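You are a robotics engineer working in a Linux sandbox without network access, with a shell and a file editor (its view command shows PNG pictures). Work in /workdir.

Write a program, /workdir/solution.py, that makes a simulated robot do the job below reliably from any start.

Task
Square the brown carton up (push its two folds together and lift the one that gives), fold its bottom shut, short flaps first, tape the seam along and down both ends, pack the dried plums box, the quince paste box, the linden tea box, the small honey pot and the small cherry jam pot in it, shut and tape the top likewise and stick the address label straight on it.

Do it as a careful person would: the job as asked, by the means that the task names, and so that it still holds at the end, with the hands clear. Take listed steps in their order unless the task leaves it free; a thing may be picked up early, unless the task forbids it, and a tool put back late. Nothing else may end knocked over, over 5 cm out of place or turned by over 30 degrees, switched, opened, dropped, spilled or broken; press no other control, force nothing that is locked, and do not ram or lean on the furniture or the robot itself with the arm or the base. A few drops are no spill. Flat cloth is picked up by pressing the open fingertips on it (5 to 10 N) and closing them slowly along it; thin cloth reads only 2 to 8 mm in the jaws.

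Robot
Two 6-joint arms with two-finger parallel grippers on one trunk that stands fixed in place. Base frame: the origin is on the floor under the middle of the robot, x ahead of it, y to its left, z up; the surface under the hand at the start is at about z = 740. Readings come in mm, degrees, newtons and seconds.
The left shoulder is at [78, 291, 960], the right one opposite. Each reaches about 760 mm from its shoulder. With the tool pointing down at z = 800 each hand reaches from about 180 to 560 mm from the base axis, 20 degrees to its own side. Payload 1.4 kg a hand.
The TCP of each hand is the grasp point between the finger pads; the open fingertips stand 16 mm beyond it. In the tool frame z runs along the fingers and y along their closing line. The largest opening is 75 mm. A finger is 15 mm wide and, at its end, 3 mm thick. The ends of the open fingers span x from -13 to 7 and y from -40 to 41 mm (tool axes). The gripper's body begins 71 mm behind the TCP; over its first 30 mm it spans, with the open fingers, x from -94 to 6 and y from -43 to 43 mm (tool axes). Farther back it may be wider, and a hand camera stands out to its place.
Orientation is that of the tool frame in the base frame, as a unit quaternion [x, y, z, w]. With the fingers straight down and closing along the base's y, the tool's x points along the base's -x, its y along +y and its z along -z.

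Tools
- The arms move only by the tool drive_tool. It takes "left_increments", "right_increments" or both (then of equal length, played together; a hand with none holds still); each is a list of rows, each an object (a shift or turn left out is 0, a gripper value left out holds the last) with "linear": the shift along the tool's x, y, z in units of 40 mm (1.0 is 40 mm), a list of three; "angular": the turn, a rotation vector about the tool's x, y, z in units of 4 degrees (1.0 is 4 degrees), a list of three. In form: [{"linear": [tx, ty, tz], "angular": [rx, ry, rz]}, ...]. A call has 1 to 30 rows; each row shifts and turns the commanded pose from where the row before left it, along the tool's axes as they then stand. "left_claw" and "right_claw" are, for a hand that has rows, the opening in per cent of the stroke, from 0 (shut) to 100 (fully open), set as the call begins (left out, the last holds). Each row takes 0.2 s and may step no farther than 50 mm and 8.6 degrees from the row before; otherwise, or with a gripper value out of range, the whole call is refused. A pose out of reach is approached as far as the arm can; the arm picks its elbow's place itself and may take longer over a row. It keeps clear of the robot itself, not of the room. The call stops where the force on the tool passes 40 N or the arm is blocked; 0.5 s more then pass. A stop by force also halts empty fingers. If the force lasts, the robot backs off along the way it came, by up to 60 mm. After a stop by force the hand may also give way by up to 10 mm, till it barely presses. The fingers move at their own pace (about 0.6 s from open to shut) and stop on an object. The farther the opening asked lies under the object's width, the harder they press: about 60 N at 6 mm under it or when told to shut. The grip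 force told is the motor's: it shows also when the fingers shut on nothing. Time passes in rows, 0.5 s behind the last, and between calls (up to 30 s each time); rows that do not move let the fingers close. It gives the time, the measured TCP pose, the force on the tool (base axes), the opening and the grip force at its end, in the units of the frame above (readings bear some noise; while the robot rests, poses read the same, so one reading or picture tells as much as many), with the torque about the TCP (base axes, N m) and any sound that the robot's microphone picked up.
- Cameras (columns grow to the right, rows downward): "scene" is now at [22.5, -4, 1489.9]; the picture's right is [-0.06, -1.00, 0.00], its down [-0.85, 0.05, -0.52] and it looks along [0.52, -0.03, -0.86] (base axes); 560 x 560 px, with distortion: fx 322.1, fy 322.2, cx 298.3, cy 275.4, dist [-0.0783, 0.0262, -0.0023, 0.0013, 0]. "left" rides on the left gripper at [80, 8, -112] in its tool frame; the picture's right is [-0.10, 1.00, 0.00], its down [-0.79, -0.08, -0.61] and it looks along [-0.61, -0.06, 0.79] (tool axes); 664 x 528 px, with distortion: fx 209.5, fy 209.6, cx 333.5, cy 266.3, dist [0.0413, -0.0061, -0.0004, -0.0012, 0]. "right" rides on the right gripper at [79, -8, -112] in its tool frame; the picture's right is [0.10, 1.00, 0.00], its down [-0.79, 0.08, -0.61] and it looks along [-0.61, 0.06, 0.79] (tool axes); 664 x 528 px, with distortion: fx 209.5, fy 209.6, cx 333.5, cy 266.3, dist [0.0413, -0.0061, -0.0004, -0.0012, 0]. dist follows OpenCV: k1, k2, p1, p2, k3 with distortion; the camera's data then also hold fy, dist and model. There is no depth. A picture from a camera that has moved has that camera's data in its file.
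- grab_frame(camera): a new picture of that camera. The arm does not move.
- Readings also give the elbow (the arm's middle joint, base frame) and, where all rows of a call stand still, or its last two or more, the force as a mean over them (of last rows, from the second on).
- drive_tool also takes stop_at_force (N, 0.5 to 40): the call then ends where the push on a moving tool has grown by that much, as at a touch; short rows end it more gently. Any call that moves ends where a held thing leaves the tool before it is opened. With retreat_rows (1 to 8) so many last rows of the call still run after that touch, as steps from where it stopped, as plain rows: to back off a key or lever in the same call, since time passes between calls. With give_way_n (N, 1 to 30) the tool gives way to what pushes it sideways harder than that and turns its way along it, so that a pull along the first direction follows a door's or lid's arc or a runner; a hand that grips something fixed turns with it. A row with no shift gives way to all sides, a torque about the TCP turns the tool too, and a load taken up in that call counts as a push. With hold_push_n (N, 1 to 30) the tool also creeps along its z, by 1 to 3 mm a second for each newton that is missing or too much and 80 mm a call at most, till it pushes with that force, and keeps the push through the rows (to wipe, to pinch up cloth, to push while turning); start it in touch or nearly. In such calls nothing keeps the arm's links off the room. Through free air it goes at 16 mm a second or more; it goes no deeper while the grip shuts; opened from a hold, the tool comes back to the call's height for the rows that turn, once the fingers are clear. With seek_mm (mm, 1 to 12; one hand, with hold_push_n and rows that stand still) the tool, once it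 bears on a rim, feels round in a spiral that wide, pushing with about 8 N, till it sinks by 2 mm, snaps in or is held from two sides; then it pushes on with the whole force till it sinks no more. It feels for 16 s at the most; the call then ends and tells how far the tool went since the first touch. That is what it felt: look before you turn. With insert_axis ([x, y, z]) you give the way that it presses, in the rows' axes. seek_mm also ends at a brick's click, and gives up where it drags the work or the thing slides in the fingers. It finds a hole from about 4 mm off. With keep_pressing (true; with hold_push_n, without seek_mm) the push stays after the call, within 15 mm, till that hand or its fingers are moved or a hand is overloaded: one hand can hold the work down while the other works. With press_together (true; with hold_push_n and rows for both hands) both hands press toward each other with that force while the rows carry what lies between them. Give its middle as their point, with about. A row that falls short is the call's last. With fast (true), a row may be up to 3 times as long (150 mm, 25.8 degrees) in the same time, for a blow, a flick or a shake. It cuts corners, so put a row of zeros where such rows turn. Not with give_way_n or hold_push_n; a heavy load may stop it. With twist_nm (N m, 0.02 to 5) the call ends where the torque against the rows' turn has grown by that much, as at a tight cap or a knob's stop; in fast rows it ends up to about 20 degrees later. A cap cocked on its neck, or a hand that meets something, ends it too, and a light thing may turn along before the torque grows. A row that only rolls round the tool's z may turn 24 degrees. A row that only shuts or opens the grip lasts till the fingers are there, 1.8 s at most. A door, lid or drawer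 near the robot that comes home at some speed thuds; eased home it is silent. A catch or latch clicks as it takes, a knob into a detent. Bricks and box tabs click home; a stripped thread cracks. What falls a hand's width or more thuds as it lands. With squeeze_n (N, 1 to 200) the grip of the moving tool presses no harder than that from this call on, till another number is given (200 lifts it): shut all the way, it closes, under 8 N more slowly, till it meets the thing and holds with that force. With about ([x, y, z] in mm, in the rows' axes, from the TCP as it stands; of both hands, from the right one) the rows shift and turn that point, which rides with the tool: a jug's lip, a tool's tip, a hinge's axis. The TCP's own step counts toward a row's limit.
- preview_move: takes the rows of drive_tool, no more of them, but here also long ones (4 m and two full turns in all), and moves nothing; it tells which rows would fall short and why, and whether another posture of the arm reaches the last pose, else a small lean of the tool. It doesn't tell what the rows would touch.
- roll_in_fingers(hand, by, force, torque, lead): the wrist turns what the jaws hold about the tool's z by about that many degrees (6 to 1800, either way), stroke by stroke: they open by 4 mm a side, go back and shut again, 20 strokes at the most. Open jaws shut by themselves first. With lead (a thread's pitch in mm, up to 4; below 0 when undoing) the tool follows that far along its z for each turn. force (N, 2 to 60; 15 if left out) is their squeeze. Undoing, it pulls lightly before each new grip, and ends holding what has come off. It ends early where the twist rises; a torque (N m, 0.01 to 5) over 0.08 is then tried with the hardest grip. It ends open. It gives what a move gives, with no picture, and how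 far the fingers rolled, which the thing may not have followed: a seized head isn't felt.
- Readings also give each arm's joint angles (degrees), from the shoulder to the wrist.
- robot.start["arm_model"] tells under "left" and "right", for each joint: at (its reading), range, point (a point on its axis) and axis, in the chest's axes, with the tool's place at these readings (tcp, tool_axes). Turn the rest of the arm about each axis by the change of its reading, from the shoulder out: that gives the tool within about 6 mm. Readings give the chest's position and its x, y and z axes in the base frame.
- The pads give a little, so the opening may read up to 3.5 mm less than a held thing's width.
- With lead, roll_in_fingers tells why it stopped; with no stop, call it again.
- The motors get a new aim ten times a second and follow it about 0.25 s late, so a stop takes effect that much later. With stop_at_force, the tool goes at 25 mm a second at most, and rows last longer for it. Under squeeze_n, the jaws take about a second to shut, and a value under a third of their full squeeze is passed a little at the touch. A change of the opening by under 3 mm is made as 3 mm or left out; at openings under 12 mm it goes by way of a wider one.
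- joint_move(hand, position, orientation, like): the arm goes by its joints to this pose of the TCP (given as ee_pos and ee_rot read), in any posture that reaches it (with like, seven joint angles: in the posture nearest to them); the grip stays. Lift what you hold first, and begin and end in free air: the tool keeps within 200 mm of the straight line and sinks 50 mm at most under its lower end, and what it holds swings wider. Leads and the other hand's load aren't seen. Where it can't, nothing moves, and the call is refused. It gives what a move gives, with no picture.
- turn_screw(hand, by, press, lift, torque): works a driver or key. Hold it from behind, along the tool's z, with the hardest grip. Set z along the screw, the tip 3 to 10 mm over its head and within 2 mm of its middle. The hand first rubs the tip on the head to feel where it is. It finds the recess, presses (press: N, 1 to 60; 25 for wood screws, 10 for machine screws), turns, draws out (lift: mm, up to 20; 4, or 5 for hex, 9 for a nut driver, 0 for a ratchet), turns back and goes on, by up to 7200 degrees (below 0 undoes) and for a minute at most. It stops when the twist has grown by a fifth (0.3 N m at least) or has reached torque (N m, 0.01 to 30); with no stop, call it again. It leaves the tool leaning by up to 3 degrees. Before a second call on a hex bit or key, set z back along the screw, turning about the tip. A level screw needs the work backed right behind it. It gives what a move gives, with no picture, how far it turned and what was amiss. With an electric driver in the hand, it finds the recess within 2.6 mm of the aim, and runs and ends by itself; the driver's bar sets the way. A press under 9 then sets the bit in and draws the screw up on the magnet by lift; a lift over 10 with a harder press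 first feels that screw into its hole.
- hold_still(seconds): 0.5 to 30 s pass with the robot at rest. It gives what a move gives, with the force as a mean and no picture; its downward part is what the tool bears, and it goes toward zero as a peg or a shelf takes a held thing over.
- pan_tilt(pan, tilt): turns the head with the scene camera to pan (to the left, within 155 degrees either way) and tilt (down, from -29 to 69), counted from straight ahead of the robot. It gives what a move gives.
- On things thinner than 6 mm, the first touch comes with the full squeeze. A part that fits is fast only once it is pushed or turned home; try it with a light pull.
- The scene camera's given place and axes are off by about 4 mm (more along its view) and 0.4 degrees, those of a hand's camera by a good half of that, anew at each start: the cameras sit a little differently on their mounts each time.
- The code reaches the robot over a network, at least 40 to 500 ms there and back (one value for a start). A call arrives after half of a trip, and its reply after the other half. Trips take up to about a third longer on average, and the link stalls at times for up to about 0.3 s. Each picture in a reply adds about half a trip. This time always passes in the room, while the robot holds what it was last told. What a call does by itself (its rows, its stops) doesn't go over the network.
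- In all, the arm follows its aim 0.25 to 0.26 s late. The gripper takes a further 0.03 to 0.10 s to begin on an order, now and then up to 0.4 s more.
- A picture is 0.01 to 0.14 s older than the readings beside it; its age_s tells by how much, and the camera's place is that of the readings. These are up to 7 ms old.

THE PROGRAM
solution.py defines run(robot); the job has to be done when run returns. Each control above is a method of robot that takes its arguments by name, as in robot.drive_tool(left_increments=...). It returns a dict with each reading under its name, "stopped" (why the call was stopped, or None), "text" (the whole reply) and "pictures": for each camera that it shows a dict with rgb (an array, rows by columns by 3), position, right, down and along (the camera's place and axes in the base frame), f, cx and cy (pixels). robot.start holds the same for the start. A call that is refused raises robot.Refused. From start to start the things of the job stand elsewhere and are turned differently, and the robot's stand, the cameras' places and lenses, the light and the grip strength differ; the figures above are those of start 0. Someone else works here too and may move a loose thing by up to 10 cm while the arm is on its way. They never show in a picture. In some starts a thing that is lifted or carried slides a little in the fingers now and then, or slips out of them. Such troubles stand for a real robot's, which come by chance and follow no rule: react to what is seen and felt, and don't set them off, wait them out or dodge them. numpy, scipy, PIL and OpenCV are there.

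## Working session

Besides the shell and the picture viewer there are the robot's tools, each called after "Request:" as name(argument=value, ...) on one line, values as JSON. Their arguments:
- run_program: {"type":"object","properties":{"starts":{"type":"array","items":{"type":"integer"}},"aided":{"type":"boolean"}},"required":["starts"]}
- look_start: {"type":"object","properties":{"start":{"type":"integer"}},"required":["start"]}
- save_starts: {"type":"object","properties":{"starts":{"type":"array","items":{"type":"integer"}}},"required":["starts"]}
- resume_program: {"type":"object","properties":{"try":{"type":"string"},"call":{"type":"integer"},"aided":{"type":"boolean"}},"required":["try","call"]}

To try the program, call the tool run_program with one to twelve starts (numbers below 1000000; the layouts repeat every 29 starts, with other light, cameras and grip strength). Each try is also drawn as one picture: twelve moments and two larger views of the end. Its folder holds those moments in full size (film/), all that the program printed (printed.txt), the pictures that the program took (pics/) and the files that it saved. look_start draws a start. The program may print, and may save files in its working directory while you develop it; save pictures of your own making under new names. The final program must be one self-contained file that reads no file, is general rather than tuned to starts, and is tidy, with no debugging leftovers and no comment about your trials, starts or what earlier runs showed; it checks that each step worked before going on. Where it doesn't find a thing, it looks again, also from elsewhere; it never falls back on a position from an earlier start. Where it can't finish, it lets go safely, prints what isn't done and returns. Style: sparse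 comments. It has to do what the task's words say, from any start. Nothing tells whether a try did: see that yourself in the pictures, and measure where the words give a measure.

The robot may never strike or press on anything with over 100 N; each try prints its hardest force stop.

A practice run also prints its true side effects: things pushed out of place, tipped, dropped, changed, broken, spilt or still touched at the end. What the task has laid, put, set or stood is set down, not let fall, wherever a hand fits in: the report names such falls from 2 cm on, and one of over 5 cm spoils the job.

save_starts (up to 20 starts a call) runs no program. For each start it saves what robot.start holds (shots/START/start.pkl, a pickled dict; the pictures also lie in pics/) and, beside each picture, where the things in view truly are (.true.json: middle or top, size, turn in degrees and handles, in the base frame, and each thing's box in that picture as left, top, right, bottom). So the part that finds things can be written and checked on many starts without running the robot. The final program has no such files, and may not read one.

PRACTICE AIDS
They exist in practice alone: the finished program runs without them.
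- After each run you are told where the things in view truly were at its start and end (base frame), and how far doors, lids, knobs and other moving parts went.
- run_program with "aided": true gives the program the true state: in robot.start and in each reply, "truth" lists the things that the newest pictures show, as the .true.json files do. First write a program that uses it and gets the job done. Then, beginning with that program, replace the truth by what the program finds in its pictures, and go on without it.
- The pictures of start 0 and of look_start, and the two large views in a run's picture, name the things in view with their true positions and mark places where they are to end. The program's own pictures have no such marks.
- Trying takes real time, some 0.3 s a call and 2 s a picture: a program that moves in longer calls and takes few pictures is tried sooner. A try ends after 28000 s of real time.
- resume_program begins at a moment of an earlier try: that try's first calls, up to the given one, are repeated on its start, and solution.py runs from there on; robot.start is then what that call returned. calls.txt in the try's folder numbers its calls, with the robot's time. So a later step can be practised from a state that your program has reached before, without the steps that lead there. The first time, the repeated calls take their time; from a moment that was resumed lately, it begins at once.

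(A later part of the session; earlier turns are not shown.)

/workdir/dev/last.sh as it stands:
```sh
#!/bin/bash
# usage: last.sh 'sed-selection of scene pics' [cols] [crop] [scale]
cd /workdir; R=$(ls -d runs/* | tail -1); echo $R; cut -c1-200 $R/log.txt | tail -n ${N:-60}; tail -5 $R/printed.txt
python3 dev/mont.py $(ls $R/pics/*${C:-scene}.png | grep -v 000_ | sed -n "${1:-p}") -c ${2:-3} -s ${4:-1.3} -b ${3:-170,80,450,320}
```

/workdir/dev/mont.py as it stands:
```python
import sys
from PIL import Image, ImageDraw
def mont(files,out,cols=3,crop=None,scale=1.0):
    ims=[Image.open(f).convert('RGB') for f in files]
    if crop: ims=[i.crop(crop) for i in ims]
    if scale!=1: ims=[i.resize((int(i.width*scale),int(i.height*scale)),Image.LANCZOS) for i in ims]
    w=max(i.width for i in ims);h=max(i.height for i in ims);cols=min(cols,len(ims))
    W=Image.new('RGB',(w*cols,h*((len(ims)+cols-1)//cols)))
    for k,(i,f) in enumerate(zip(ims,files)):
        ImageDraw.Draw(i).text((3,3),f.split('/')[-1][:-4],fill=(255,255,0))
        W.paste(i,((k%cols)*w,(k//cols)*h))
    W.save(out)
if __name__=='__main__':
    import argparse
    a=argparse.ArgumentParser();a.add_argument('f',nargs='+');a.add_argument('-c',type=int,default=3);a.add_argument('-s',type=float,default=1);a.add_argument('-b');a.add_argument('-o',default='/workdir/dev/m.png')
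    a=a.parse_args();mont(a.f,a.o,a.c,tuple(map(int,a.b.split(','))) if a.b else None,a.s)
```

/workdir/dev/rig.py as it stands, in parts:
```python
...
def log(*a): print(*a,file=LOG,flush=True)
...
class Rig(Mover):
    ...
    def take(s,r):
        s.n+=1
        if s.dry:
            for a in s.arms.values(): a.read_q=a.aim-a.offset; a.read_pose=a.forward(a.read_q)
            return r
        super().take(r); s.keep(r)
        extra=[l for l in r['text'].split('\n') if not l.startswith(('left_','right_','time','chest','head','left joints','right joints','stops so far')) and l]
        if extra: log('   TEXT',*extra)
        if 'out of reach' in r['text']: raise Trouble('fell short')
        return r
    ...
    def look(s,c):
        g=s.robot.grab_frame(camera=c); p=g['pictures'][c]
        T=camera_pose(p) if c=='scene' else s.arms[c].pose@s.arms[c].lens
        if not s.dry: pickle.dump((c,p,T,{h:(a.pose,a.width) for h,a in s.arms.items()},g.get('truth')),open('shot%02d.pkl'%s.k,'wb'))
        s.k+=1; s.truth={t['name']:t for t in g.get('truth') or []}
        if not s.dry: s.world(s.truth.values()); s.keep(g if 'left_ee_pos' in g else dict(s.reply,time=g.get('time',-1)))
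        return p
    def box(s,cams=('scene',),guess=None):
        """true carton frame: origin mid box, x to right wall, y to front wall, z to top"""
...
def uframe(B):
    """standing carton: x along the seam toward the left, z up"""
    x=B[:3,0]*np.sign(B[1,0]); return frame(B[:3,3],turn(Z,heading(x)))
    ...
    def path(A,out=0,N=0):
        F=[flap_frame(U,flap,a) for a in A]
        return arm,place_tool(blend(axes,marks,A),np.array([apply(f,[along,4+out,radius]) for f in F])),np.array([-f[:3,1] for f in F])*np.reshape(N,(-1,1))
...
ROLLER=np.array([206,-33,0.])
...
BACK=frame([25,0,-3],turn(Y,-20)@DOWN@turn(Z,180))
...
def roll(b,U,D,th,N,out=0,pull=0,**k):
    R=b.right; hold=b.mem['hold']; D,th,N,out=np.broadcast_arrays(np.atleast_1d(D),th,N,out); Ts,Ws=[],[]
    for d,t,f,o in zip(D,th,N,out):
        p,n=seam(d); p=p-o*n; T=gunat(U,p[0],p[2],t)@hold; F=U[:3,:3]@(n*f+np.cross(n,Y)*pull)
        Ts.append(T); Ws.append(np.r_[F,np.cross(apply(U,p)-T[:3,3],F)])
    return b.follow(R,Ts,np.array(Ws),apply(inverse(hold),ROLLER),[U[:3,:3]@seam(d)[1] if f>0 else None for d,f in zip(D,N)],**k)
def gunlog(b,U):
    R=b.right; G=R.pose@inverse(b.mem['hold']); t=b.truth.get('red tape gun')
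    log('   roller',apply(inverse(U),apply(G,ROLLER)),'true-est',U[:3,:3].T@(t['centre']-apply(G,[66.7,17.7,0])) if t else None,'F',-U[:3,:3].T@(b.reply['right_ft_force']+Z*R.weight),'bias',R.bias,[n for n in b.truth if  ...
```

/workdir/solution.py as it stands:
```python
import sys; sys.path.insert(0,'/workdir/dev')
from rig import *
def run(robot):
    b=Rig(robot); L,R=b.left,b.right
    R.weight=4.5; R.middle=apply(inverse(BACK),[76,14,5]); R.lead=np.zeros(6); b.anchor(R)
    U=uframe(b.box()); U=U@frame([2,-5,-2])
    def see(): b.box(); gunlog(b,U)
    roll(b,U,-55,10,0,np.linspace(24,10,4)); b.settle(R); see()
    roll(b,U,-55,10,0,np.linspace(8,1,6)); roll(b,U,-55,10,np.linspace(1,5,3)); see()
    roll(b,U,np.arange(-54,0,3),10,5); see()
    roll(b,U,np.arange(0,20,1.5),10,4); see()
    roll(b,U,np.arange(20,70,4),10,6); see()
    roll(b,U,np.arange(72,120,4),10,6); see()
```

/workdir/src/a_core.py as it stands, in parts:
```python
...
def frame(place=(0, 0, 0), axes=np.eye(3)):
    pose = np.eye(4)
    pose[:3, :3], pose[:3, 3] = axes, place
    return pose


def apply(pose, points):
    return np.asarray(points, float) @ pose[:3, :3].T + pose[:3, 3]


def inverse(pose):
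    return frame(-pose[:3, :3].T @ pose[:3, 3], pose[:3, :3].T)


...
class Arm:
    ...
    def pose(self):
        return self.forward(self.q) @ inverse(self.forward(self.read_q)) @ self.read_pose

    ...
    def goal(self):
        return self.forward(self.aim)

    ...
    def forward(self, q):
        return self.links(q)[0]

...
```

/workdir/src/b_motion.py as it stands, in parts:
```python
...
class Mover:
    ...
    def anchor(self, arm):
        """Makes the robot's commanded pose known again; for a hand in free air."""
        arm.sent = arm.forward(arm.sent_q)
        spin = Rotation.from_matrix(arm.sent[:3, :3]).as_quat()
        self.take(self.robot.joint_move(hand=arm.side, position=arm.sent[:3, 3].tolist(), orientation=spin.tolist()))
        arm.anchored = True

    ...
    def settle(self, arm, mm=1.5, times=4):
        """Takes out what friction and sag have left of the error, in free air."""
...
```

View /workdir/start0/pics/000_scene.png

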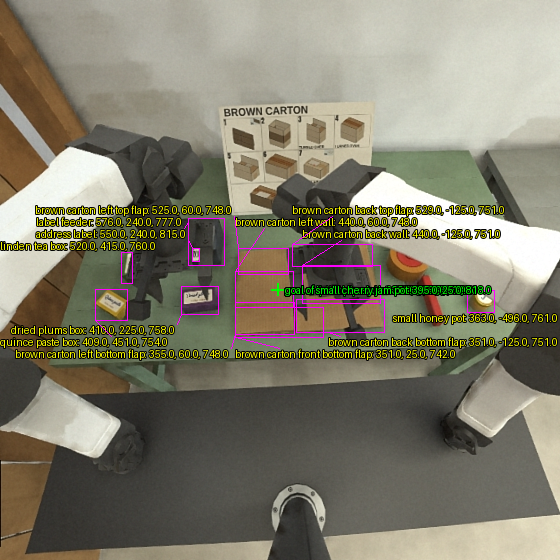

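```bash
cd /workdir; ls runs/050_start12 runs/050_start12/*/ | head -60; sed -n '231,300p' runs/050_start12/calls.txt | cut -c1-170; python3 - <<'E'
import sys,pickle,os; sys.path[:0]=['/workdir/src','/workdir/dev']; os.chdir('/tmp')
from rig import *
recs=pickle.load(open('/workdir/runs/050_start12/state.pkl','rb'))
for t,_,p in recs:
    arms,mem=pickle.loads(p); R=arms['right']
    U=uframe(mem['B'])@frame([2,-5,-2]); h=inverse(BACK)
    if 440<t<467: print('%.1f'%t,apply(inverse(U),apply(R.pose@h,ROLLER)),apply(inverse(U),apply(R.goal@h,ROLLER)),apply(inverse(U),apply(R.forward(R.sent_q+R.offset)@h,ROLLER)),R.q,R.bias,R.width)
E
```

```text
runs/050_start12:
calls.txt
film
film.png
log.txt
pics
printed.txt
shot00.pkl
shot01.pkl
shot02.pkl
shot03.pkl
shot04.pkl
shot05.pkl
shot06.pkl
solution.py
state.pkl

runs/050_start12/film/:
00_417s.png
01_419s.png
02_419s.png
03_430s.png
04_436s.png
05_447s.png
06_447s.png
07_457s.png
08_467s.png
09_475s.png
10_475s.png
11_475s.png

runs/050_start12/pics/:
283_scene.json
283_scene.png
296_scene.json
296_scene.png
303_scene.json
303_scene.png
316_scene.json
316_scene.png
327_scene.json
327_scene.png
338_scene.json
338_scene.png
347_scene.json
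347_scene.png
231 419.0 s joint_move
232 419.4 s grab_frame
233 419.9 s preview_move
234 421.4 s drive_tool
235 421.8 s preview_move
236 422.8 s drive_tool
237 423.1 s preview_move
238 424.4 s drive_tool
239 424.8 s preview_move
240 426.0 s drive_tool
241 426.4 s preview_move
242 427.7 s drive_tool
243 428.0 s preview_move
244 429.3 s drive_tool
245 429.6 s grab_frame
246 430.1 s preview_move
247 431.6 s drive_tool
248 431.9 s preview_move
249 433.4 s drive_tool
250 433.8 s preview_move
251 435.2 s drive_tool
252 435.6 s grab_frame
253 436.1 s preview_move
254 437.7 s drive_tool
255 438.0 s preview_move
256 439.5 s drive_tool
257 439.8 s preview_move
258 441.3 s drive_tool
259 441.6 s preview_move
260 443.1 s drive_tool
261 443.5 s preview_move
262 445.0 s drive_tool
263 445.4 s preview_move
264 446.8 s drive_tool
265 447.4 s grab_frame
266 448.0 s preview_move
267 449.6 s drive_tool
268 450.0 s preview_move
269 451.4 s drive_tool
270 451.8 s preview_move
271 453.3 s drive_tool
272 453.6 s preview_move
273 455.1 s drive_tool
274 455.5 s preview_move
275 456.7 s drive_tool
276 457.1 s grab_frame
277 457.6 s preview_move
278 459.1 s drive_tool
279 459.4 s preview_move
280 460.9 s drive_tool
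281 461.2 s preview_move
282 462.7 s drive_tool
283 463.1 s preview_move
284 464.6 s drive_tool
285 464.9 s preview_move
286 466.2 s drive_tool
287 466.6 s grab_frame
288 467.1 s preview_move
289 468.6 s drive_tool
290 469.0 s preview_move
291 470.5 s drive_tool
292 470.8 s preview_move
293 472.3 s drive_tool
294 472.6 s preview_move
295 474.2 s drive_tool
296 474.6 s grab_frame
441.3 [-123.5    1.    21.3] [-125.5    0.2   22.4] [-64.2  -0.6  67. ] [ -0.9   7.  105.1   1.9  57.9  -2.2] [-0.1 -0.3 -0.3  1.1 -1.4 -1.1] 21.8
443.1 [-123.9    1.7   30.3] [-125.5    0.2   31.4] [-63.9   0.   76.9] [ -0.9   6.5 103.6   3.9  57.9  -2.3] [-0.1 -0.5 -0.1  0.8 -1.8 -1.2] 21.8
445.0 [-123.9    1.4   38.7] [-125.5    0.2   40.4] [-63.5   0.1  86.9] [ -0.9   6.2 102.    5.7  57.9  -2.3] [-0.2 -0.6 -0.   0.5 -2.1 -1.3] 21.8
446.8 [-124.     1.3   47.1] [-125.5    0.2   49.4] [-63.2   0.1  97.2] [ -0.9   6.2 100.1   7.6  57.8  -2.4] [-0.2 -0.5 -0.2  0.4 -2.5 -1.4] 21.8
446.8 [-124.     1.1   47.1] [-125.5   -0.    49.4] [-63.2   0.   97.1] [ -0.9   6.2 100.1   7.6  57.8  -2.4] [-0.3 -0.5 -0.3  0.4 -2.8 -1.5] 21.8
449.6 [-79.   12.7  64.7] [-125.2   -0.    55.3] [-78.1  -2.   97.1] [ 0.2  5.3 98.5 11.6 52.8  0.9] [-0.3 -0.5 -0.3  0.4 -2.8 -1.5] 21.8
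451.4 [-78.5  14.6  64.2] [-123.3   -0.    59.4] [-87.7   3.4  80.9] [ 0.1  5.4 98.5 12.1 52.6  0.9] [-0.4  0.2  0.1  0.7 -1.9 -1.7] 21.8
453.3 [-83.3  13.8  63.1] [-120.    -0.    62.5] [-107.9    6.2   65.6] [ 0.2  5.4 98.2 12.4 54.   0.7] [-0.4  0.9  0.3  1.3  0.  -2.6] 21.8
455.1 [-100.1    8.3   62.5] [-115.9   -0.    64.1] [-136.1    9.2   49.8] [ 0.3  5.3 97.7 12.2 57.  -0.6] [-0.4  1.3  0.4  1.4  2.5 -4.3] 21.8
456.7 [-135.6   20.    37.1] [-112.9   -0.    64.4] [-153.8    5.5   46.4] [ 0.4  5.3 99.4 12.9 63.  -6.2] [-0.4  1.3  0.7  0.5  3.7 -5.4] 21.8
456.7 [-135.6   20.    37.1] [-112.9   -0.    64.4] [-153.8    5.5   46.4] [ 0.4  5.3 99.4 12.9 63.  -6.2] [-0.2  1.7  0.6  0.9  1.8 -3.2] 21.8
459.1 [-128.8   34.5   16.6] [-104.4   -0.    64.4] [-128.6   12.8   34.1] [  1.3   5.8 101.   14.4  64.8  -6.7] [-0.2  1.7  0.6  0.9  1.8 -3.2] 21.8
460.9 [-127.4   31.8   10.2] [-92.4  -0.   64.4] [-97.6  15.8  33.5] [  2.7   5.8 102.2  12.8  67.   -6.6] [ 0.3  1.8  0.9  1.4  0.3 -1. ] 21.8
462.7 [-125.3   31.8    7.2] [-80.4  -0.   64.4] [-59.   27.7  33.8] [  4.1   4.4 104.3  11.4  69.5  -6.5] [ 0.9  1.3  1.4  3.3 -1.7  1.5] 21.8
464.6 [-120.6   33.2    8.3] [-68.4  -0.   64.4] [-13.8  44.5  37.2] [  5.8   3.2 105.2  11.5  71.8  -6.6] [ 1.8  0.9  1.5  6.2 -4.5  4.7] 22.0
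466.2 [-114.6   34.6   10.8] [-64.4  -0.   64.4] [ 6.4 52.7 41.6] [  6.5   2.2 105.8  11.5  72.   -6.6] [ 2.   0.5  1.7  7.  -7.   6. ] 22.0
466.2 [-117.2   31.    10. ] [-66.4  -2.7  63.5] [ 3.4 51.2 40.7] [  6.5   2.2 105.8  11.5  72.   -6.6] [ 2.   0.5  1.7  7.  -7.   6. ] 22.0
```

```bash
cd /workdir
cat > solution.py <<'E'
import sys; sys.path.insert(0,'/workdir/dev')
from rig import *
def run(robot):
    b=Rig(robot); L,R=b.left,b.right
    R.weight=4.5; R.middle=apply(inverse(BACK),[76,14,5]); R.lead=np.zeros(6); b.anchor(R)
    U=uframe(b.box()); U=U@frame([2,-5,-2])
    def see(): b.box(); gunlog(b,U)
    roll(b,U,-55,10,0,np.linspace(24,10,4)); b.settle(R); see()
    roll(b,U,-55,10,0,np.linspace(8,1,6)); roll(b,U,-55,10,np.linspace(1,3,3)); see()
    roll(b,U,np.arange(-54,-15,3),10,3); see()
    roll(b,U,np.linspace(-15,-9,3),10,[2,1,0]); see()
    roll(b,U,np.arange(-6,34,2.5),10,0,np.interp(np.arange(-6,34,2.5),[-6,4,20,33],[0,4,4,1])); see()
    roll(b,U,[36,38,40],10,[1,2,3]); see()
    roll(b,U,np.arange(44,80,4),10,4); see()
    roll(b,U,np.arange(80,130,4),10,4); see(); b.look('left'); b.look('right')
E
python3 dev/dry.py 44 230
```

```text
dry ok
```

Request:
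resume_program(try="044_start12", call=230, aided=true)

```text
start 12: the program ran to its end; ended at 475 s after 68 calls; force stops 0; side effects: sk parcel back bottom is still touched; sk parcel front bottom is still touched; sk tape gun is still touched; picture: runs/051_start12/film.png
truly, at the start (base frame, mm): brown carton middle [440.0, 25.0, 742.0], turned -90.0 degrees; dried plums box middle [327.0, 244.0, 758.0], turned 77.0 degrees; brown carton inside top [395.0, 25.0, 818.0], turned -90.0 degrees; quince paste box middle [357.0, 420.0, 754.0], turned -6.0 degrees; linden tea box middle [530.0, 435.0, 760.0], turned -176.0 degrees; small honey pot middle [483.0, -488.0, 761.0], turned 83.0 degrees; small cherry jam pot middle [563.0, -473.0, 761.0], turned 130.0 degrees; address label middle [550.0, 240.0, 815.0], turned -90.0 degrees; red tape gun middle [456.0, -341.0, 769.0], turned 2.0 degrees; brown carton left bottom flap middle [355.0, 60.0, 748.0], turned to 0.0 degrees (shut 90.0, open 0.0); brown carton front bottom flap middle [351.0, 25.0, 742.0], turned to 0.0 degrees (shut 90.0, open 0.0); brown carton left wall middle [440.0, 60.0, 748.0], turned to 2.0 degrees (shut 90.0, open 0.0); brown carton right bottom flap middle [355.0, -160.0, 744.0], turned to -0.0 degrees (shut 90.0, open 0.0); brown carton left top flap middle [525.0, 60.0, 748.0], turned to 0.0 degrees (shut 90.0, open 0.0); brown carton back bottom flap middle [351.0, -125.0, 751.0], turned to 0.0 degrees (shut 90.0, open 0.0); label feeder middle [576.0, 240.0, 777.0], turned -90.0 degrees
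truly, at the end (base frame, mm): brown carton middle [374.0, -101.0, 866.0], turned -60.0 degrees; dried plums box middle [327.0, 244.0, 758.0], turned 77.0 degrees; brown carton inside top [440.0, -63.0, 911.0], turned -60.0 degrees; linden tea box middle [530.0, 435.0, 760.0], turned -176.0 degrees; small honey pot middle [483.0, -488.0, 761.0], turned 83.0 degrees; small cherry jam pot middle [563.0, -473.0, 761.0], turned 130.0 degrees; address label middle [550.0, 240.0, 815.0], turned -90.0 degrees; brown carton left bottom flap middle [403.0, 1.0, 913.0], turned to 90.0 degrees (shut 90.0, open 0.0); red tape gun middle [479.0, -128.0, 1061.0], turned 129.0 degrees; brown carton left wall middle [384.0, 34.0, 866.0], turned to 89.9 degrees (shut 90.0, open 0.0); brown carton front bottom flap middle [407.0, -82.0, 917.0], turned to 90.3 degrees (shut 90.0, open 0.0); brown carton back bottom flap middle [474.0, -43.0, 917.0], turned to 90.3 degrees (shut 90.0, open 0.0); brown carton back wall middle [507.0, -24.0, 866.0], turned to 90.1 degrees (shut 90.0, open 0.0); brown carton left top flap middle [385.0, 33.0, 782.0], turned to 1.2 degrees (shut 90.0, open 0.0); brown carton front top flap middle [374.0, -101.0, 778.0], turned to 0.5 degrees (shut 90.0, open 0.0); brown carton back top flap middle [506.0, -24.0, 778.0], turned to 1.2 degrees (shut 90.0, open 0.0)
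truly, parts that move: brown carton left bottom flap turns from 90 (shut) to 0 (open) degrees: 0 at the start, 0 to 90 on the way, 90 at the end; brown carton front bottom flap turns from 90 (shut) to 0 (open) degrees: 0 at the start, 0 to 90.3 on the way, 90.3 at the end; brown carton left wall turns from 90 (shut) to 0 (open) degrees: 2 at the start, 2 to 89.9 on the way, 89.9 at the end; brown carton right bottom flap turns from 90 (shut) to 0 (open) degrees: -0 at the start, -0 to 90 on the way, 90 at the end; brown carton left top flap turns from 90 (shut) to 0 (open) degrees: 0 at the start, 0 to 1.3 on the way, 1.2 at the end; brown carton back bottom flap turns from 90 (shut) to 0 (open) degrees: 0 at the start, 0 to 90.3 on the way, 90.3 at the end; brown carton back wall turns from 90 (shut) to 0 (open) degrees: 90.1 at the start, 90.1 to 90.1 on the way, 90.1 at the end; brown carton front top flap turns from 90 (shut) to 0 (open) degrees: 0.7 at the start, 0.5 to 0.7 on the way, 0.5 at the end
```

```bash
cd /workdir; bash dev/last.sh '3,8p' 3 200,90,440,300 1.6 | grep -v BOX
```

```text
runs/051_start12
resumed /workdir/runs/046_start12/state.pkl
   roller [-135.2    0.7   -2.5] true-est [-1.9  4.5  2. ] F [-0.8 -1.   2.7] bias [-0.   0.2 -0.2  0.1 -0.2 -0.1] []
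   roller [-125.3   -2.7   -2.9] true-est [-3.4  4.9  2.4] F [4.9 2.7 0.2] bias [-0.  -0.3 -0.   1.3 -0.3 -0.4] []
   TEXT heard: rip
   roller [-125.5    1.2   33.3] true-est [-2.8  4.7  2.3] F [2.4 0.1 4.1] bias [-0.5 -0.7  0.1 -0.  -2.6 -0.8] []
   roller [-129.6   -1.2   46.1] true-est [0.5 4.8 2.6] F [0.5 0.2 3. ] bias [-0.4 -0.5  0.2  0.2 -2.5 -0.6] []
   roller [-101.2   -1.3   65.7] true-est [-0.8  5.7  2.4] F [ 4.1  5.7 -3.1] bias [ 0.1 -0.5  0.5  0.4  0.2  0.1] []
   roller [-96.    0.   64.2] true-est [-0.   5.7  3.8] F [ 3.6  4.6 -5.5] bias [ 0.2 -0.3  0.3  0.6 -0.3  0.1] []
   TEXT heard: snap, rip
   TEXT heard: rip
   roller [-55.8  -0.   63.9] true-est [-0.7  5.3  3.7] F [ 3.4  4.8 -6.3] bias [ 0.4 -0.2  0.2  0.7 -0.5  0.3] []
   TEXT heard: rip
   TEXT heard: rip
   TEXT heard: rip
   roller [-5.  -0.4 64.2] true-est [0.8 4.9 4.1] F [ 2.2  3.2 -5.4] bias [ 0.3 -0.2  0.1  0.9 -0.5  0.4] []
```

View /workdir/dev/m.png

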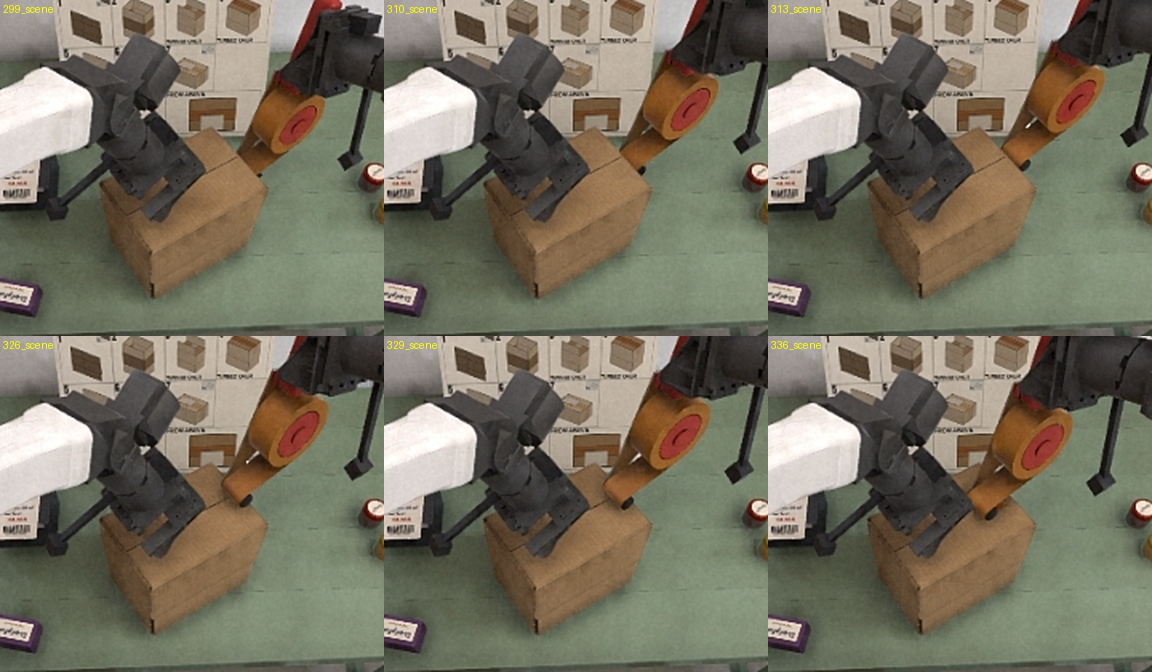

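```bash
cd /workdir; ls runs/051*/pics runs/051*/film; python3 -c "
from PIL import Image
for f in ['film.png','film/11_475s.png']:
    try: print(Image.open('runs/051_start12/'+f).size)
    except Exception as e: print(e)"; python3 dev/mont.py $(ls runs/051*/pics/*.png | tail -3) -c 3 -s 0.9
```

```text
runs/051_start12/film:
00_417s.png
01_419s.png
02_426s.png
03_433s.png
04_442s.png
05_444s.png
06_444s.png
07_455s.png
08_458s.png
09_464s.png
10_473s.png
11_475s.png

runs/051_start12/pics:
283_scene.json
283_scene.png
292_scene.json
292_scene.png
299_scene.json
299_scene.png
310_scene.json
310_scene.png
313_scene.json
313_scene.png
326_scene.json
326_scene.png
329_scene.json
329_scene.png
336_scene.json
336_scene.png
347_scene.json
347_scene.png
348_left.json
348_left.png
349_right.json
349_right.png
(1280, 1000)
(640, 400)
```

View /workdir/runs/051_start12/film.png

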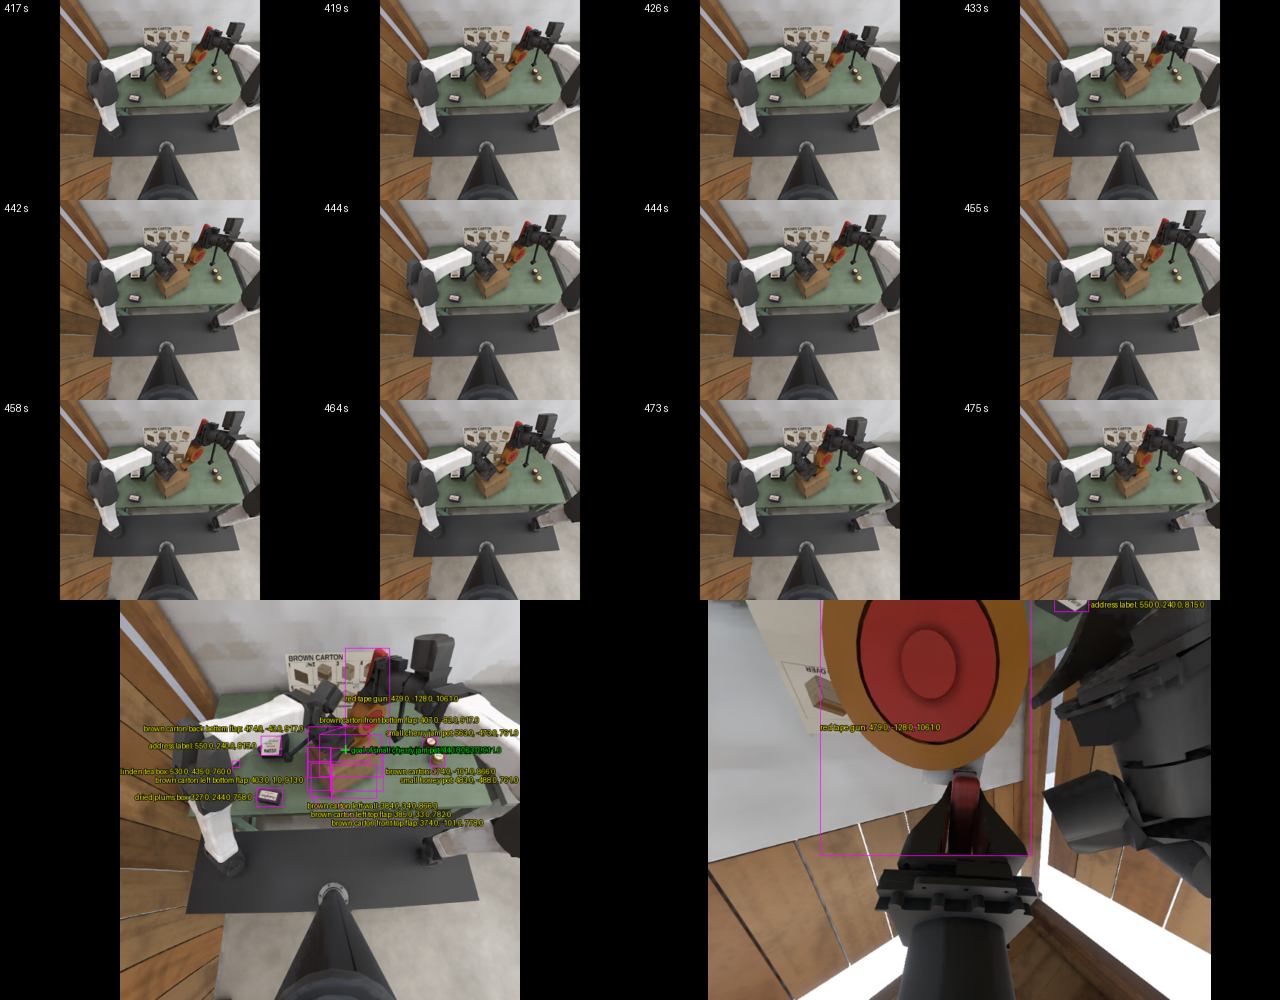

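```bash
cd /workdir; python3 - <<'E'
from PIL import Image
R='runs/051_start12/pics/'
ims=[Image.open(R+n+'_scene.png').crop((300,130,400,230)).resize((500,500),Image.LANCZOS) for n in('329','336','347')]
l=Image.open(R+'348_left.png')
W=Image.new('RGB',(1500,1028)); [W.paste(i,(500*k,0)) for k,i in enumerate(ims)]; W.paste(l,(0,500))
W.paste(Image.open('runs/050_start12/pics/347_scene.png').crop((290,130,390,230)).resize((500,500),Image.LANCZOS),(700,510)); W.save('dev/m.png')
E
```

```text
(no output)
```

View /workdir/dev/m.png

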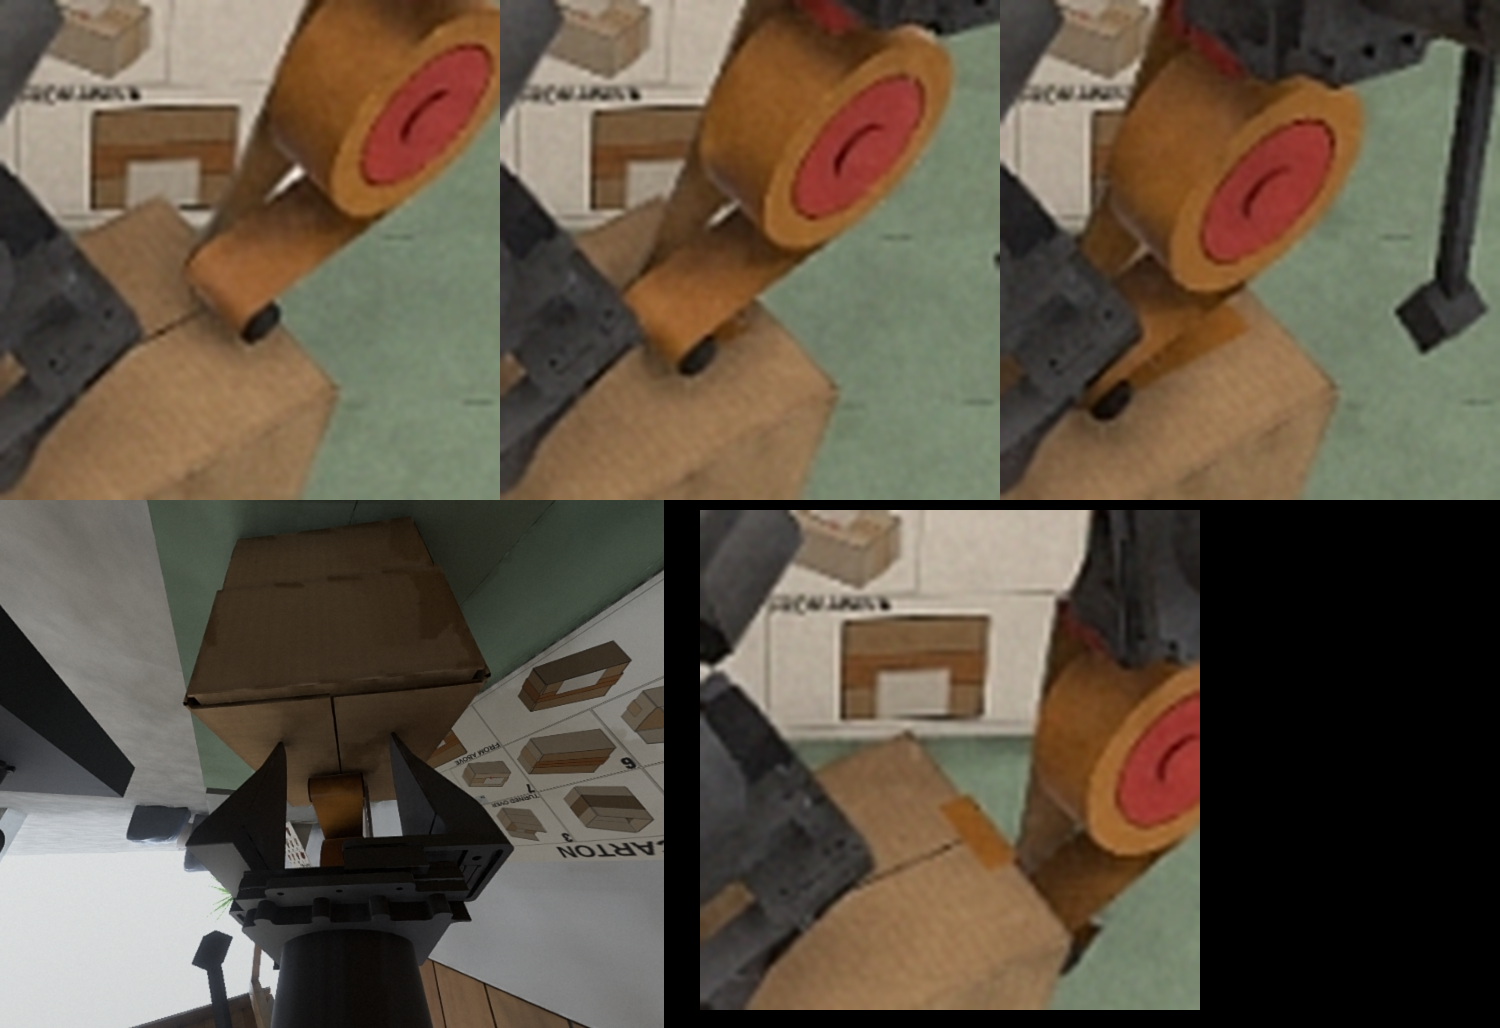

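```bash
cd /workdir; grep -n "" runs/051_start12/calls.txt | sed -n '270,290p' | cut -c1-60 | tr '\n' ';'
cat >> dev/rig.py <<'E'
def fine(b,U,D,th,N,out=0,step=1,**k):
    D,th,N,out=np.broadcast_arrays(np.atleast_1d(D),th,N,out); o=[]; b.mute=True
    for i in range(0,len(D),step):
        s=slice(i,i+step); ok=roll(b,U,D[s],th[s],N[s],out[s],step=step,**k)
        p=apply(inverse(U),apply(b.right.pose@inverse(b.mem['hold']),ROLLER))
        h=[l[7:] for l in b.reply['text'].split('\n') if l.startswith('heard')]
        o.append('%.0f/%.1f:(%.0f,%.1f)%s'%(D[s][-1],N[s][-1],p[0],p[2],'*'+h[0].upper() if h else ''))
        if not ok: o.append('STOP'); break
    b.mute=False; log(' '.join(o))
E
sed -i "s/        if extra: log('   TEXT',\*extra)/        if extra and not(getattr(s,'mute',0) and all(e.startswith('heard') for e in extra)): log('   TEXT',*extra)/" dev/rig.py
cat > solution.py <<'E'
import sys; sys.path.insert(0,'/workdir/dev')
from rig import *
def run(robot):
    b=Rig(robot); L,R=b.left,b.right
    U=uframe(b.box()); U=U@frame([2,-5,-2])
    fine(b,U,np.arange(42,64,3),10,4); b.look('scene')
    fine(b,U,np.arange(66,85,3),10,2); b.look('scene')
    fine(b,U,np.arange(87,106,3),10,1); b.look('scene')
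    fine(b,U,np.arange(108,130,3),10,0,2); b.look('scene')
    fine(b,U,[130,130,130,133,136],10,[1,2,4,4,4]); b.look('scene')
    fine(b,U,136,10,[2,0,0,0,0,0,0,0,0,0,0,0,0,0],[0,0,3,6,9,12,16,20,25,30,40,50,60,70]); b.look('scene'); b.look('left')
E
```

```text
270:270 451.8 s drive_tool;271:271 452.1 s preview_move;272:272 453.6 s drive_tool;273:273 454.0 s preview_move;274:274 455.0 s drive_tool;275:275 455.4 s grab_frame;276:276 455.9 s preview_move;277:277 457.4 s drive_tool;278:278 457.8 s grab_frame;279:279 458.4 s preview_move;280:280 459.8 s drive_tool;281:281 460.2 s preview_move;282:282 461.6 s drive_tool;283:283 462.0 s preview_move;284:284 463.4 s drive_tool;285:285 463.8 s grab_frame;286:286 464.4 s preview_move;287:287 465.8 s drive_tool;288:288 466.2 s preview_move;289:289 467.7 s drive_tool;290:290 468.0 s preview_move;
```

```bash
cd /workdir; python3 dev/dry.py 51 277
```

```text
dry ok
```

Request:
resume_program(try="051_start12", call=277, aided=true)

```text
start 12: the program ran to its end; ended at 532 s after 106 calls; force stops 0; side effects: sk parcel back bottom is still touched; sk parcel front bottom is still touched; sk tape gun is still touched; picture: runs/052_start12/film.png
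truly, at the start (base frame, mm): brown carton middle [440.0, 25.0, 742.0], turned -90.0 degrees; dried plums box middle [327.0, 244.0, 758.0], turned 77.0 degrees; brown carton inside top [395.0, 25.0, 818.0], turned -90.0 degrees; quince paste box middle [357.0, 420.0, 754.0], turned -6.0 degrees; linden tea box middle [530.0, 435.0, 760.0], turned -176.0 degrees; small honey pot middle [483.0, -488.0, 761.0], turned 83.0 degrees; small cherry jam pot middle [563.0, -473.0, 761.0], turned 130.0 degrees; address label middle [550.0, 240.0, 815.0], turned -90.0 degrees; red tape gun middle [456.0, -341.0, 769.0], turned 2.0 degrees; brown carton left bottom flap middle [355.0, 60.0, 748.0], turned to 0.0 degrees (shut 90.0, open 0.0); brown carton front bottom flap middle [351.0, 25.0, 742.0], turned to 0.0 degrees (shut 90.0, open 0.0); brown carton left wall middle [440.0, 60.0, 748.0], turned to 2.0 degrees (shut 90.0, open 0.0); brown carton right bottom flap middle [355.0, -160.0, 744.0], turned to -0.0 degrees (shut 90.0, open 0.0); brown carton left top flap middle [525.0, 60.0, 748.0], turned to 0.0 degrees (shut 90.0, open 0.0); brown carton back bottom flap middle [351.0, -125.0, 751.0], turned to 0.0 degrees (shut 90.0, open 0.0); label feeder middle [576.0, 240.0, 777.0], turned -90.0 degrees
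truly, at the end (base frame, mm): brown carton middle [374.0, -101.0, 866.0], turned -60.0 degrees; dried plums box middle [327.0, 244.0, 758.0], turned 77.0 degrees; brown carton inside top [441.0, -63.0, 911.0], turned -60.0 degrees; linden tea box middle [530.0, 435.0, 760.0], turned -176.0 degrees; small honey pot middle [483.0, -488.0, 761.0], turned 83.0 degrees; small cherry jam pot middle [563.0, -473.0, 761.0], turned 130.0 degrees; address label middle [550.0, 240.0, 815.0], turned -90.0 degrees; brown carton left bottom flap middle [404.0, 1.0, 913.0], turned to 90.0 degrees (shut 90.0, open 0.0); red tape gun middle [469.0, -121.0, 1128.0], turned 133.0 degrees; brown carton left wall middle [384.0, 34.0, 866.0], turned to 89.9 degrees (shut 90.0, open 0.0); brown carton front bottom flap middle [407.0, -82.0, 917.0], turned to 90.3 degrees (shut 90.0, open 0.0); brown carton back bottom flap middle [474.0, -43.0, 917.0], turned to 90.3 degrees (shut 90.0, open 0.0); brown carton back wall middle [507.0, -24.0, 866.0], turned to 90.1 degrees (shut 90.0, open 0.0); brown carton left top flap middle [385.0, 33.0, 782.0], turned to 1.2 degrees (shut 90.0, open 0.0); brown carton front top flap middle [375.0, -101.0, 778.0], turned to 0.4 degrees (shut 90.0, open 0.0); brown carton back top flap middle [506.0, -24.0, 778.0], turned to 1.2 degrees (shut 90.0, open 0.0)
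truly, parts that move: brown carton left bottom flap turns from 90 (shut) to 0 (open) degrees: 0 at the start, 0 to 90 on the way, 90 at the end; brown carton front bottom flap turns from 90 (shut) to 0 (open) degrees: 0 at the start, 0 to 90.3 on the way, 90.3 at the end; brown carton left wall turns from 90 (shut) to 0 (open) degrees: 2 at the start, 2 to 89.9 on the way, 89.9 at the end; brown carton right bottom flap turns from 90 (shut) to 0 (open) degrees: -0 at the start, -0 to 90 on the way, 90 at the end; brown carton left top flap turns from 90 (shut) to 0 (open) degrees: 0 at the start, 0 to 1.3 on the way, 1.2 at the end; brown carton back bottom flap turns from 90 (shut) to 0 (open) degrees: 0 at the start, 0 to 90.3 on the way, 90.3 at the end; brown carton back wall turns from 90 (shut) to 0 (open) degrees: 90.1 at the start, 90.1 to 90.1 on the way, 90.1 at the end; brown carton front top flap turns from 90 (shut) to 0 (open) degrees: 0.7 at the start, 0.4 to 0.7 on the way, 0.4 at the end
```

```bash
cd /workdir; bash dev/last.sh '2,7p' 3 290,130,400,230 4 | grep -v BOX; cat $(ls -d runs/* | tail -1)/log.txt | tail -6
```

```text
runs/052_start12
resumed /workdir/runs/051_start12/state.pkl
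42/4.0:(-93,64.0)*SNAP, RIP 45/4.0:(-90,64.3) 48/4.0:(-84,64.0) 51/4.0:(-81,64.2) 54/4.0:(-78,64.1) 57/4.0:(-74,64.3) 60/4.0:(-73,64.1) 63/4.0:(-69,63.9)
66/2.0:(-64,64.7)*RIP 69/2.0:(-63,64.8) 72/2.0:(-60,64.4) 75/2.0:(-58,64.6) 78/2.0:(-53,64.7) 81/2.0:(-52,64.6) 84/2.0:(-49,64.6)
87/1.0:(-43,64.9) 90/1.0:(-41,64.7) 93/1.0:(-38,64.8) 96/1.0:(-37,64.7) 99/1.0:(-34,64.7) 102/1.0:(-30,65.0) 105/1.0:(-27,65.1)
108/0.0:(-24,65.2) 111/0.0:(-21,65.9) 114/0.0:(-18,65.9) 117/0.0:(-16,66.5) 120/0.0:(-12,66.9) 123/0.0:(-8,67.6) 126/0.0:(-6,67.9) 129/0.0:(-3,66.5)
130/1.0:(-3,64.9) 130/2.0:(-3,64.5) 130/4.0:(-3,63.9) 133/4.0:(-2,63.9)*SNAP, RIP 136/4.0:(3,63.7)
136/2.0:(4,64.3) 136/0.0:(6,65.6) 136/0.0:(7,68.1) 136/0.0:(6,67.7) 136/0.0:(5,73.0) 136/0.0:(5,76.2) 136/0.0:(4,82.0) 136/0.0:(4,87.0) 136/0.0:(5,82.3) 136/0.0:(4,92.6) 136/0.0:(4,102.7) 136/0.0:(4,1
42/4.0:(-93,64.0)*SNAP, RIP 45/4.0:(-90,64.3) 48/4.0:(-84,64.0) 51/4.0:(-81,64.2) 54/4.0:(-78,64.1) 57/4.0:(-74,64.3) 60/4.0:(-73,64.1) 63/4.0:(-69,63.9)
66/2.0:(-64,64.7)*RIP 69/2.0:(-63,64.8) 72/2.0:(-60,64.4) 75/2.0:(-58,64.6) 78/2.0:(-53,64.7) 81/2.0:(-52,64.6) 84/2.0:(-49,64.6)
87/1.0:(-43,64.9) 90/1.0:(-41,64.7) 93/1.0:(-38,64.8) 96/1.0:(-37,64.7) 99/1.0:(-34,64.7) 102/1.0:(-30,65.0) 105/1.0:(-27,65.1)
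108/0.0:(-24,65.2) 111/0.0:(-21,65.9) 114/0.0:(-18,65.9) 117/0.0:(-16,66.5) 120/0.0:(-12,66.9) 123/0.0:(-8,67.6) 126/0.0:(-6,67.9) 129/0.0:(-3,66.5)
130/1.0:(-3,64.9) 130/2.0:(-3,64.5) 130/4.0:(-3,63.9) 133/4.0:(-2,63.9)*SNAP, RIP 136/4.0:(3,63.7)
136/2.0:(4,64.3) 136/0.0:(6,65.6) 136/0.0:(7,68.1) 136/0.0:(6,67.7) 136/0.0:(5,73.0) 136/0.0:(5,76.2) 136/0.0:(4,82.0) 136/0.0:(4,87.0) 136/0.0:(5,82.3) 136/0.0:(4,92.6) 136/0.0:(4,102.7) 136/0.0:(4,115.3) 136/0.0:(4,125.9) 136/0.0:(4,133.8)
```

View /workdir/dev/m.png

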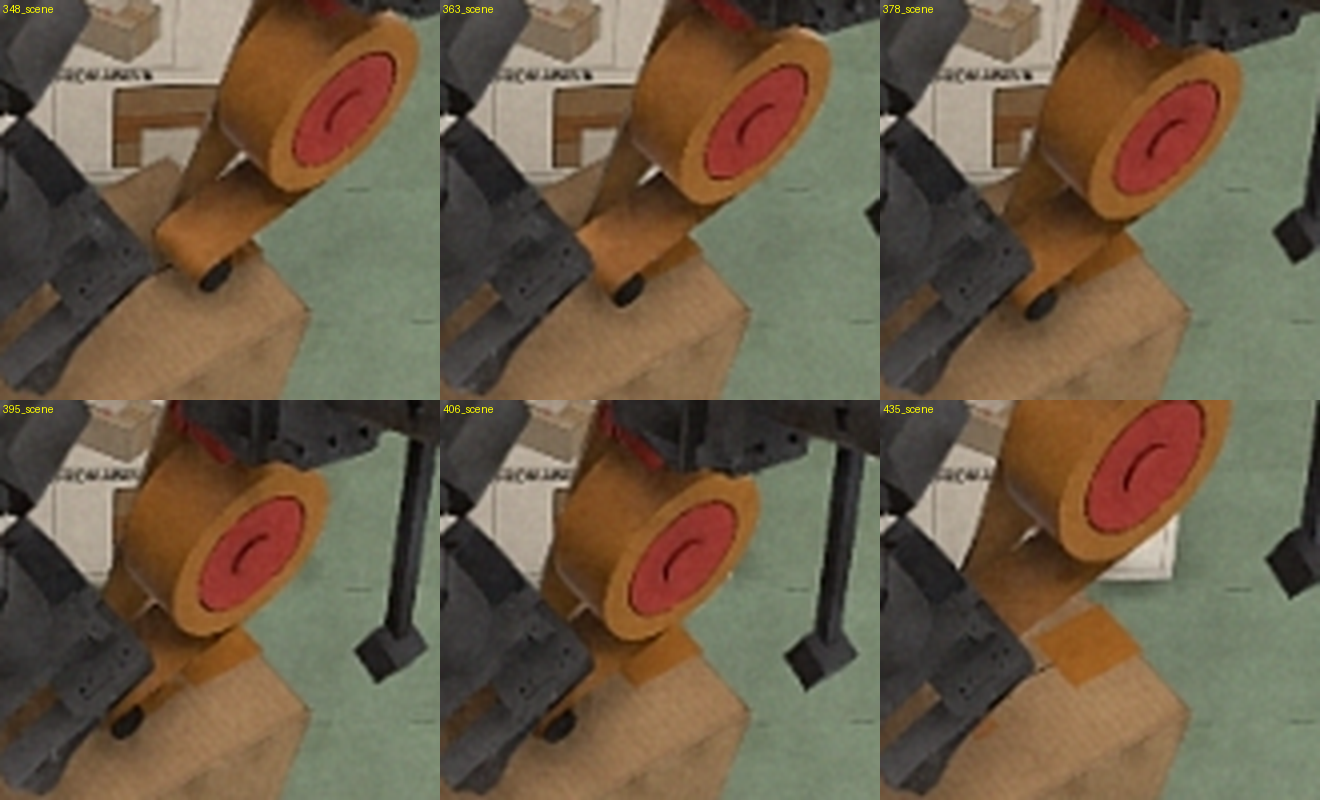

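```bash
cd /workdir
cat > solution.py <<'E'
import sys; sys.path.insert(0,'/workdir/dev')
from rig import *
def run(robot):
    b=Rig(robot); L,R=b.left,b.right
    U=uframe(b.box()); U=U@frame([2,-5,-2])
    d=40
    fine(b,U,[43,46,49],10,4); d=49
    for g in (10,15,20,26):
        fine(b,U,[d,d,d+g/2,d+g,d+g,d+g,d+g,d+g+3,d+g+6,d+g+8],10,[1,0,0,0,0,1,4,4,4,4],[0,2,2,2,1,0,0,0,0,0]); d+=g+8
    fine(b,U,d,10,[2,0,0,0,0,0,0],[0,0,5,20,40,60,70]); b.look('scene')
E
python3 dev/dry.py 51 277
```

```text
WARN line 10 arms 27
WARN line 10 arms 26
WARN line 10 arms 25
WARN line 10 arms 27
dry ok
```

Request:
resume_program(try="051_start12", call=277, aided=true)

```text
start 12: the program ran to its end; ended at 531 s after 102 calls; force stops 0; side effects: sk parcel back bottom is still touched; sk parcel front bottom is still touched; sk tape gun is still touched; picture: runs/053_start12/film.png
truly, at the start (base frame, mm): brown carton middle [440.0, 25.0, 742.0], turned -90.0 degrees; dried plums box middle [327.0, 244.0, 758.0], turned 77.0 degrees; brown carton inside top [395.0, 25.0, 818.0], turned -90.0 degrees; quince paste box middle [357.0, 420.0, 754.0], turned -6.0 degrees; linden tea box middle [530.0, 435.0, 760.0], turned -176.0 degrees; small honey pot middle [483.0, -488.0, 761.0], turned 83.0 degrees; small cherry jam pot middle [563.0, -473.0, 761.0], turned 130.0 degrees; address label middle [550.0, 240.0, 815.0], turned -90.0 degrees; red tape gun middle [456.0, -341.0, 769.0], turned 2.0 degrees; brown carton left bottom flap middle [355.0, 60.0, 748.0], turned to 0.0 degrees (shut 90.0, open 0.0); brown carton front bottom flap middle [351.0, 25.0, 742.0], turned to 0.0 degrees (shut 90.0, open 0.0); brown carton left wall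 middle [440.0, 60.0, 748.0], turned to 2.0 degrees (shut 90.0, open 0.0); brown carton right bottom flap middle [355.0, -160.0, 744.0], turned to -0.0 degrees (shut 90.0, open 0.0); brown carton left top flap middle [525.0, 60.0, 748.0], turned to 0.0 degrees (shut 90.0, open 0.0); brown carton back bottom flap middle [351.0, -125.0, 751.0], turned to 0.0 degrees (shut 90.0, open 0.0); label feeder middle [576.0, 240.0, 777.0], turned -90.0 degrees
truly, at the end (base frame, mm): brown carton middle [374.0, -101.0, 866.0], turned -60.0 degrees; dried plums box middle [327.0, 244.0, 758.0], turned 77.0 degrees; brown carton inside top [441.0, -63.0, 911.0], turned -60.0 degrees; linden tea box middle [530.0, 435.0, 760.0], turned -176.0 degrees; small honey pot middle [483.0, -488.0, 761.0], turned 83.0 degrees; small cherry jam pot middle [563.0, -473.0, 761.0], turned 130.0 degrees; address label middle [550.0, 240.0, 815.0], turned -90.0 degrees; brown carton left bottom flap middle [404.0, 1.0, 913.0], turned to 90.0 degrees (shut 90.0, open 0.0); red tape gun middle [461.0, -108.0, 1126.0], turned 135.0 degrees; brown carton left wall middle [384.0, 34.0, 866.0], turned to 89.9 degrees (shut 90.0, open 0.0); brown carton front bottom flap middle [407.0, -82.0, 917.0], turned to 90.3 degrees (shut 90.0, open 0.0); brown carton back bottom flap middle [474.0, -43.0, 917.0], turned to 90.3 degrees (shut 90.0, open 0.0); brown carton back wall middle [507.0, -24.0, 866.0], turned to 90.1 degrees (shut 90.0, open 0.0); brown carton right bottom flap middle [478.0, -126.0, 913.0], turned to 90.0 degrees (shut 90.0, open 0.0); brown carton left top flap middle [385.0, 33.0, 782.0], turned to 1.2 degrees (shut 90.0, open 0.0); brown carton front top flap middle [375.0,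 -101.0, 778.0], turned to 0.3 degrees (shut 90.0, open 0.0)
truly, parts that move: brown carton left bottom flap turns from 90 (shut) to 0 (open) degrees: 0 at the start, 0 to 90 on the way, 90 at the end; brown carton front bottom flap turns from 90 (shut) to 0 (open) degrees: 0 at the start, 0 to 90.3 on the way, 90.3 at the end; brown carton left wall turns from 90 (shut) to 0 (open) degrees: 2 at the start, 2 to 89.9 on the way, 89.9 at the end; brown carton right bottom flap turns from 90 (shut) to 0 (open) degrees: -0 at the start, -0 to 90 on the way, 90 at the end; brown carton left top flap turns from 90 (shut) to 0 (open) degrees: 0 at the start, 0 to 1.2 on the way, 1.2 at the end; brown carton back bottom flap turns from 90 (shut) to 0 (open) degrees: 0 at the start, 0 to 90.3 on the way, 90.3 at the end; brown carton back wall turns from 90 (shut) to 0 (open) degrees: 90.1 at the start, 90.1 to 90.1 on the way, 90.1 at the end; brown carton front top flap turns from 90 (shut) to 0 (open) degrees: 0.5 at the start, 0.3 to 0.5 on the way, 0.3 at the end
```

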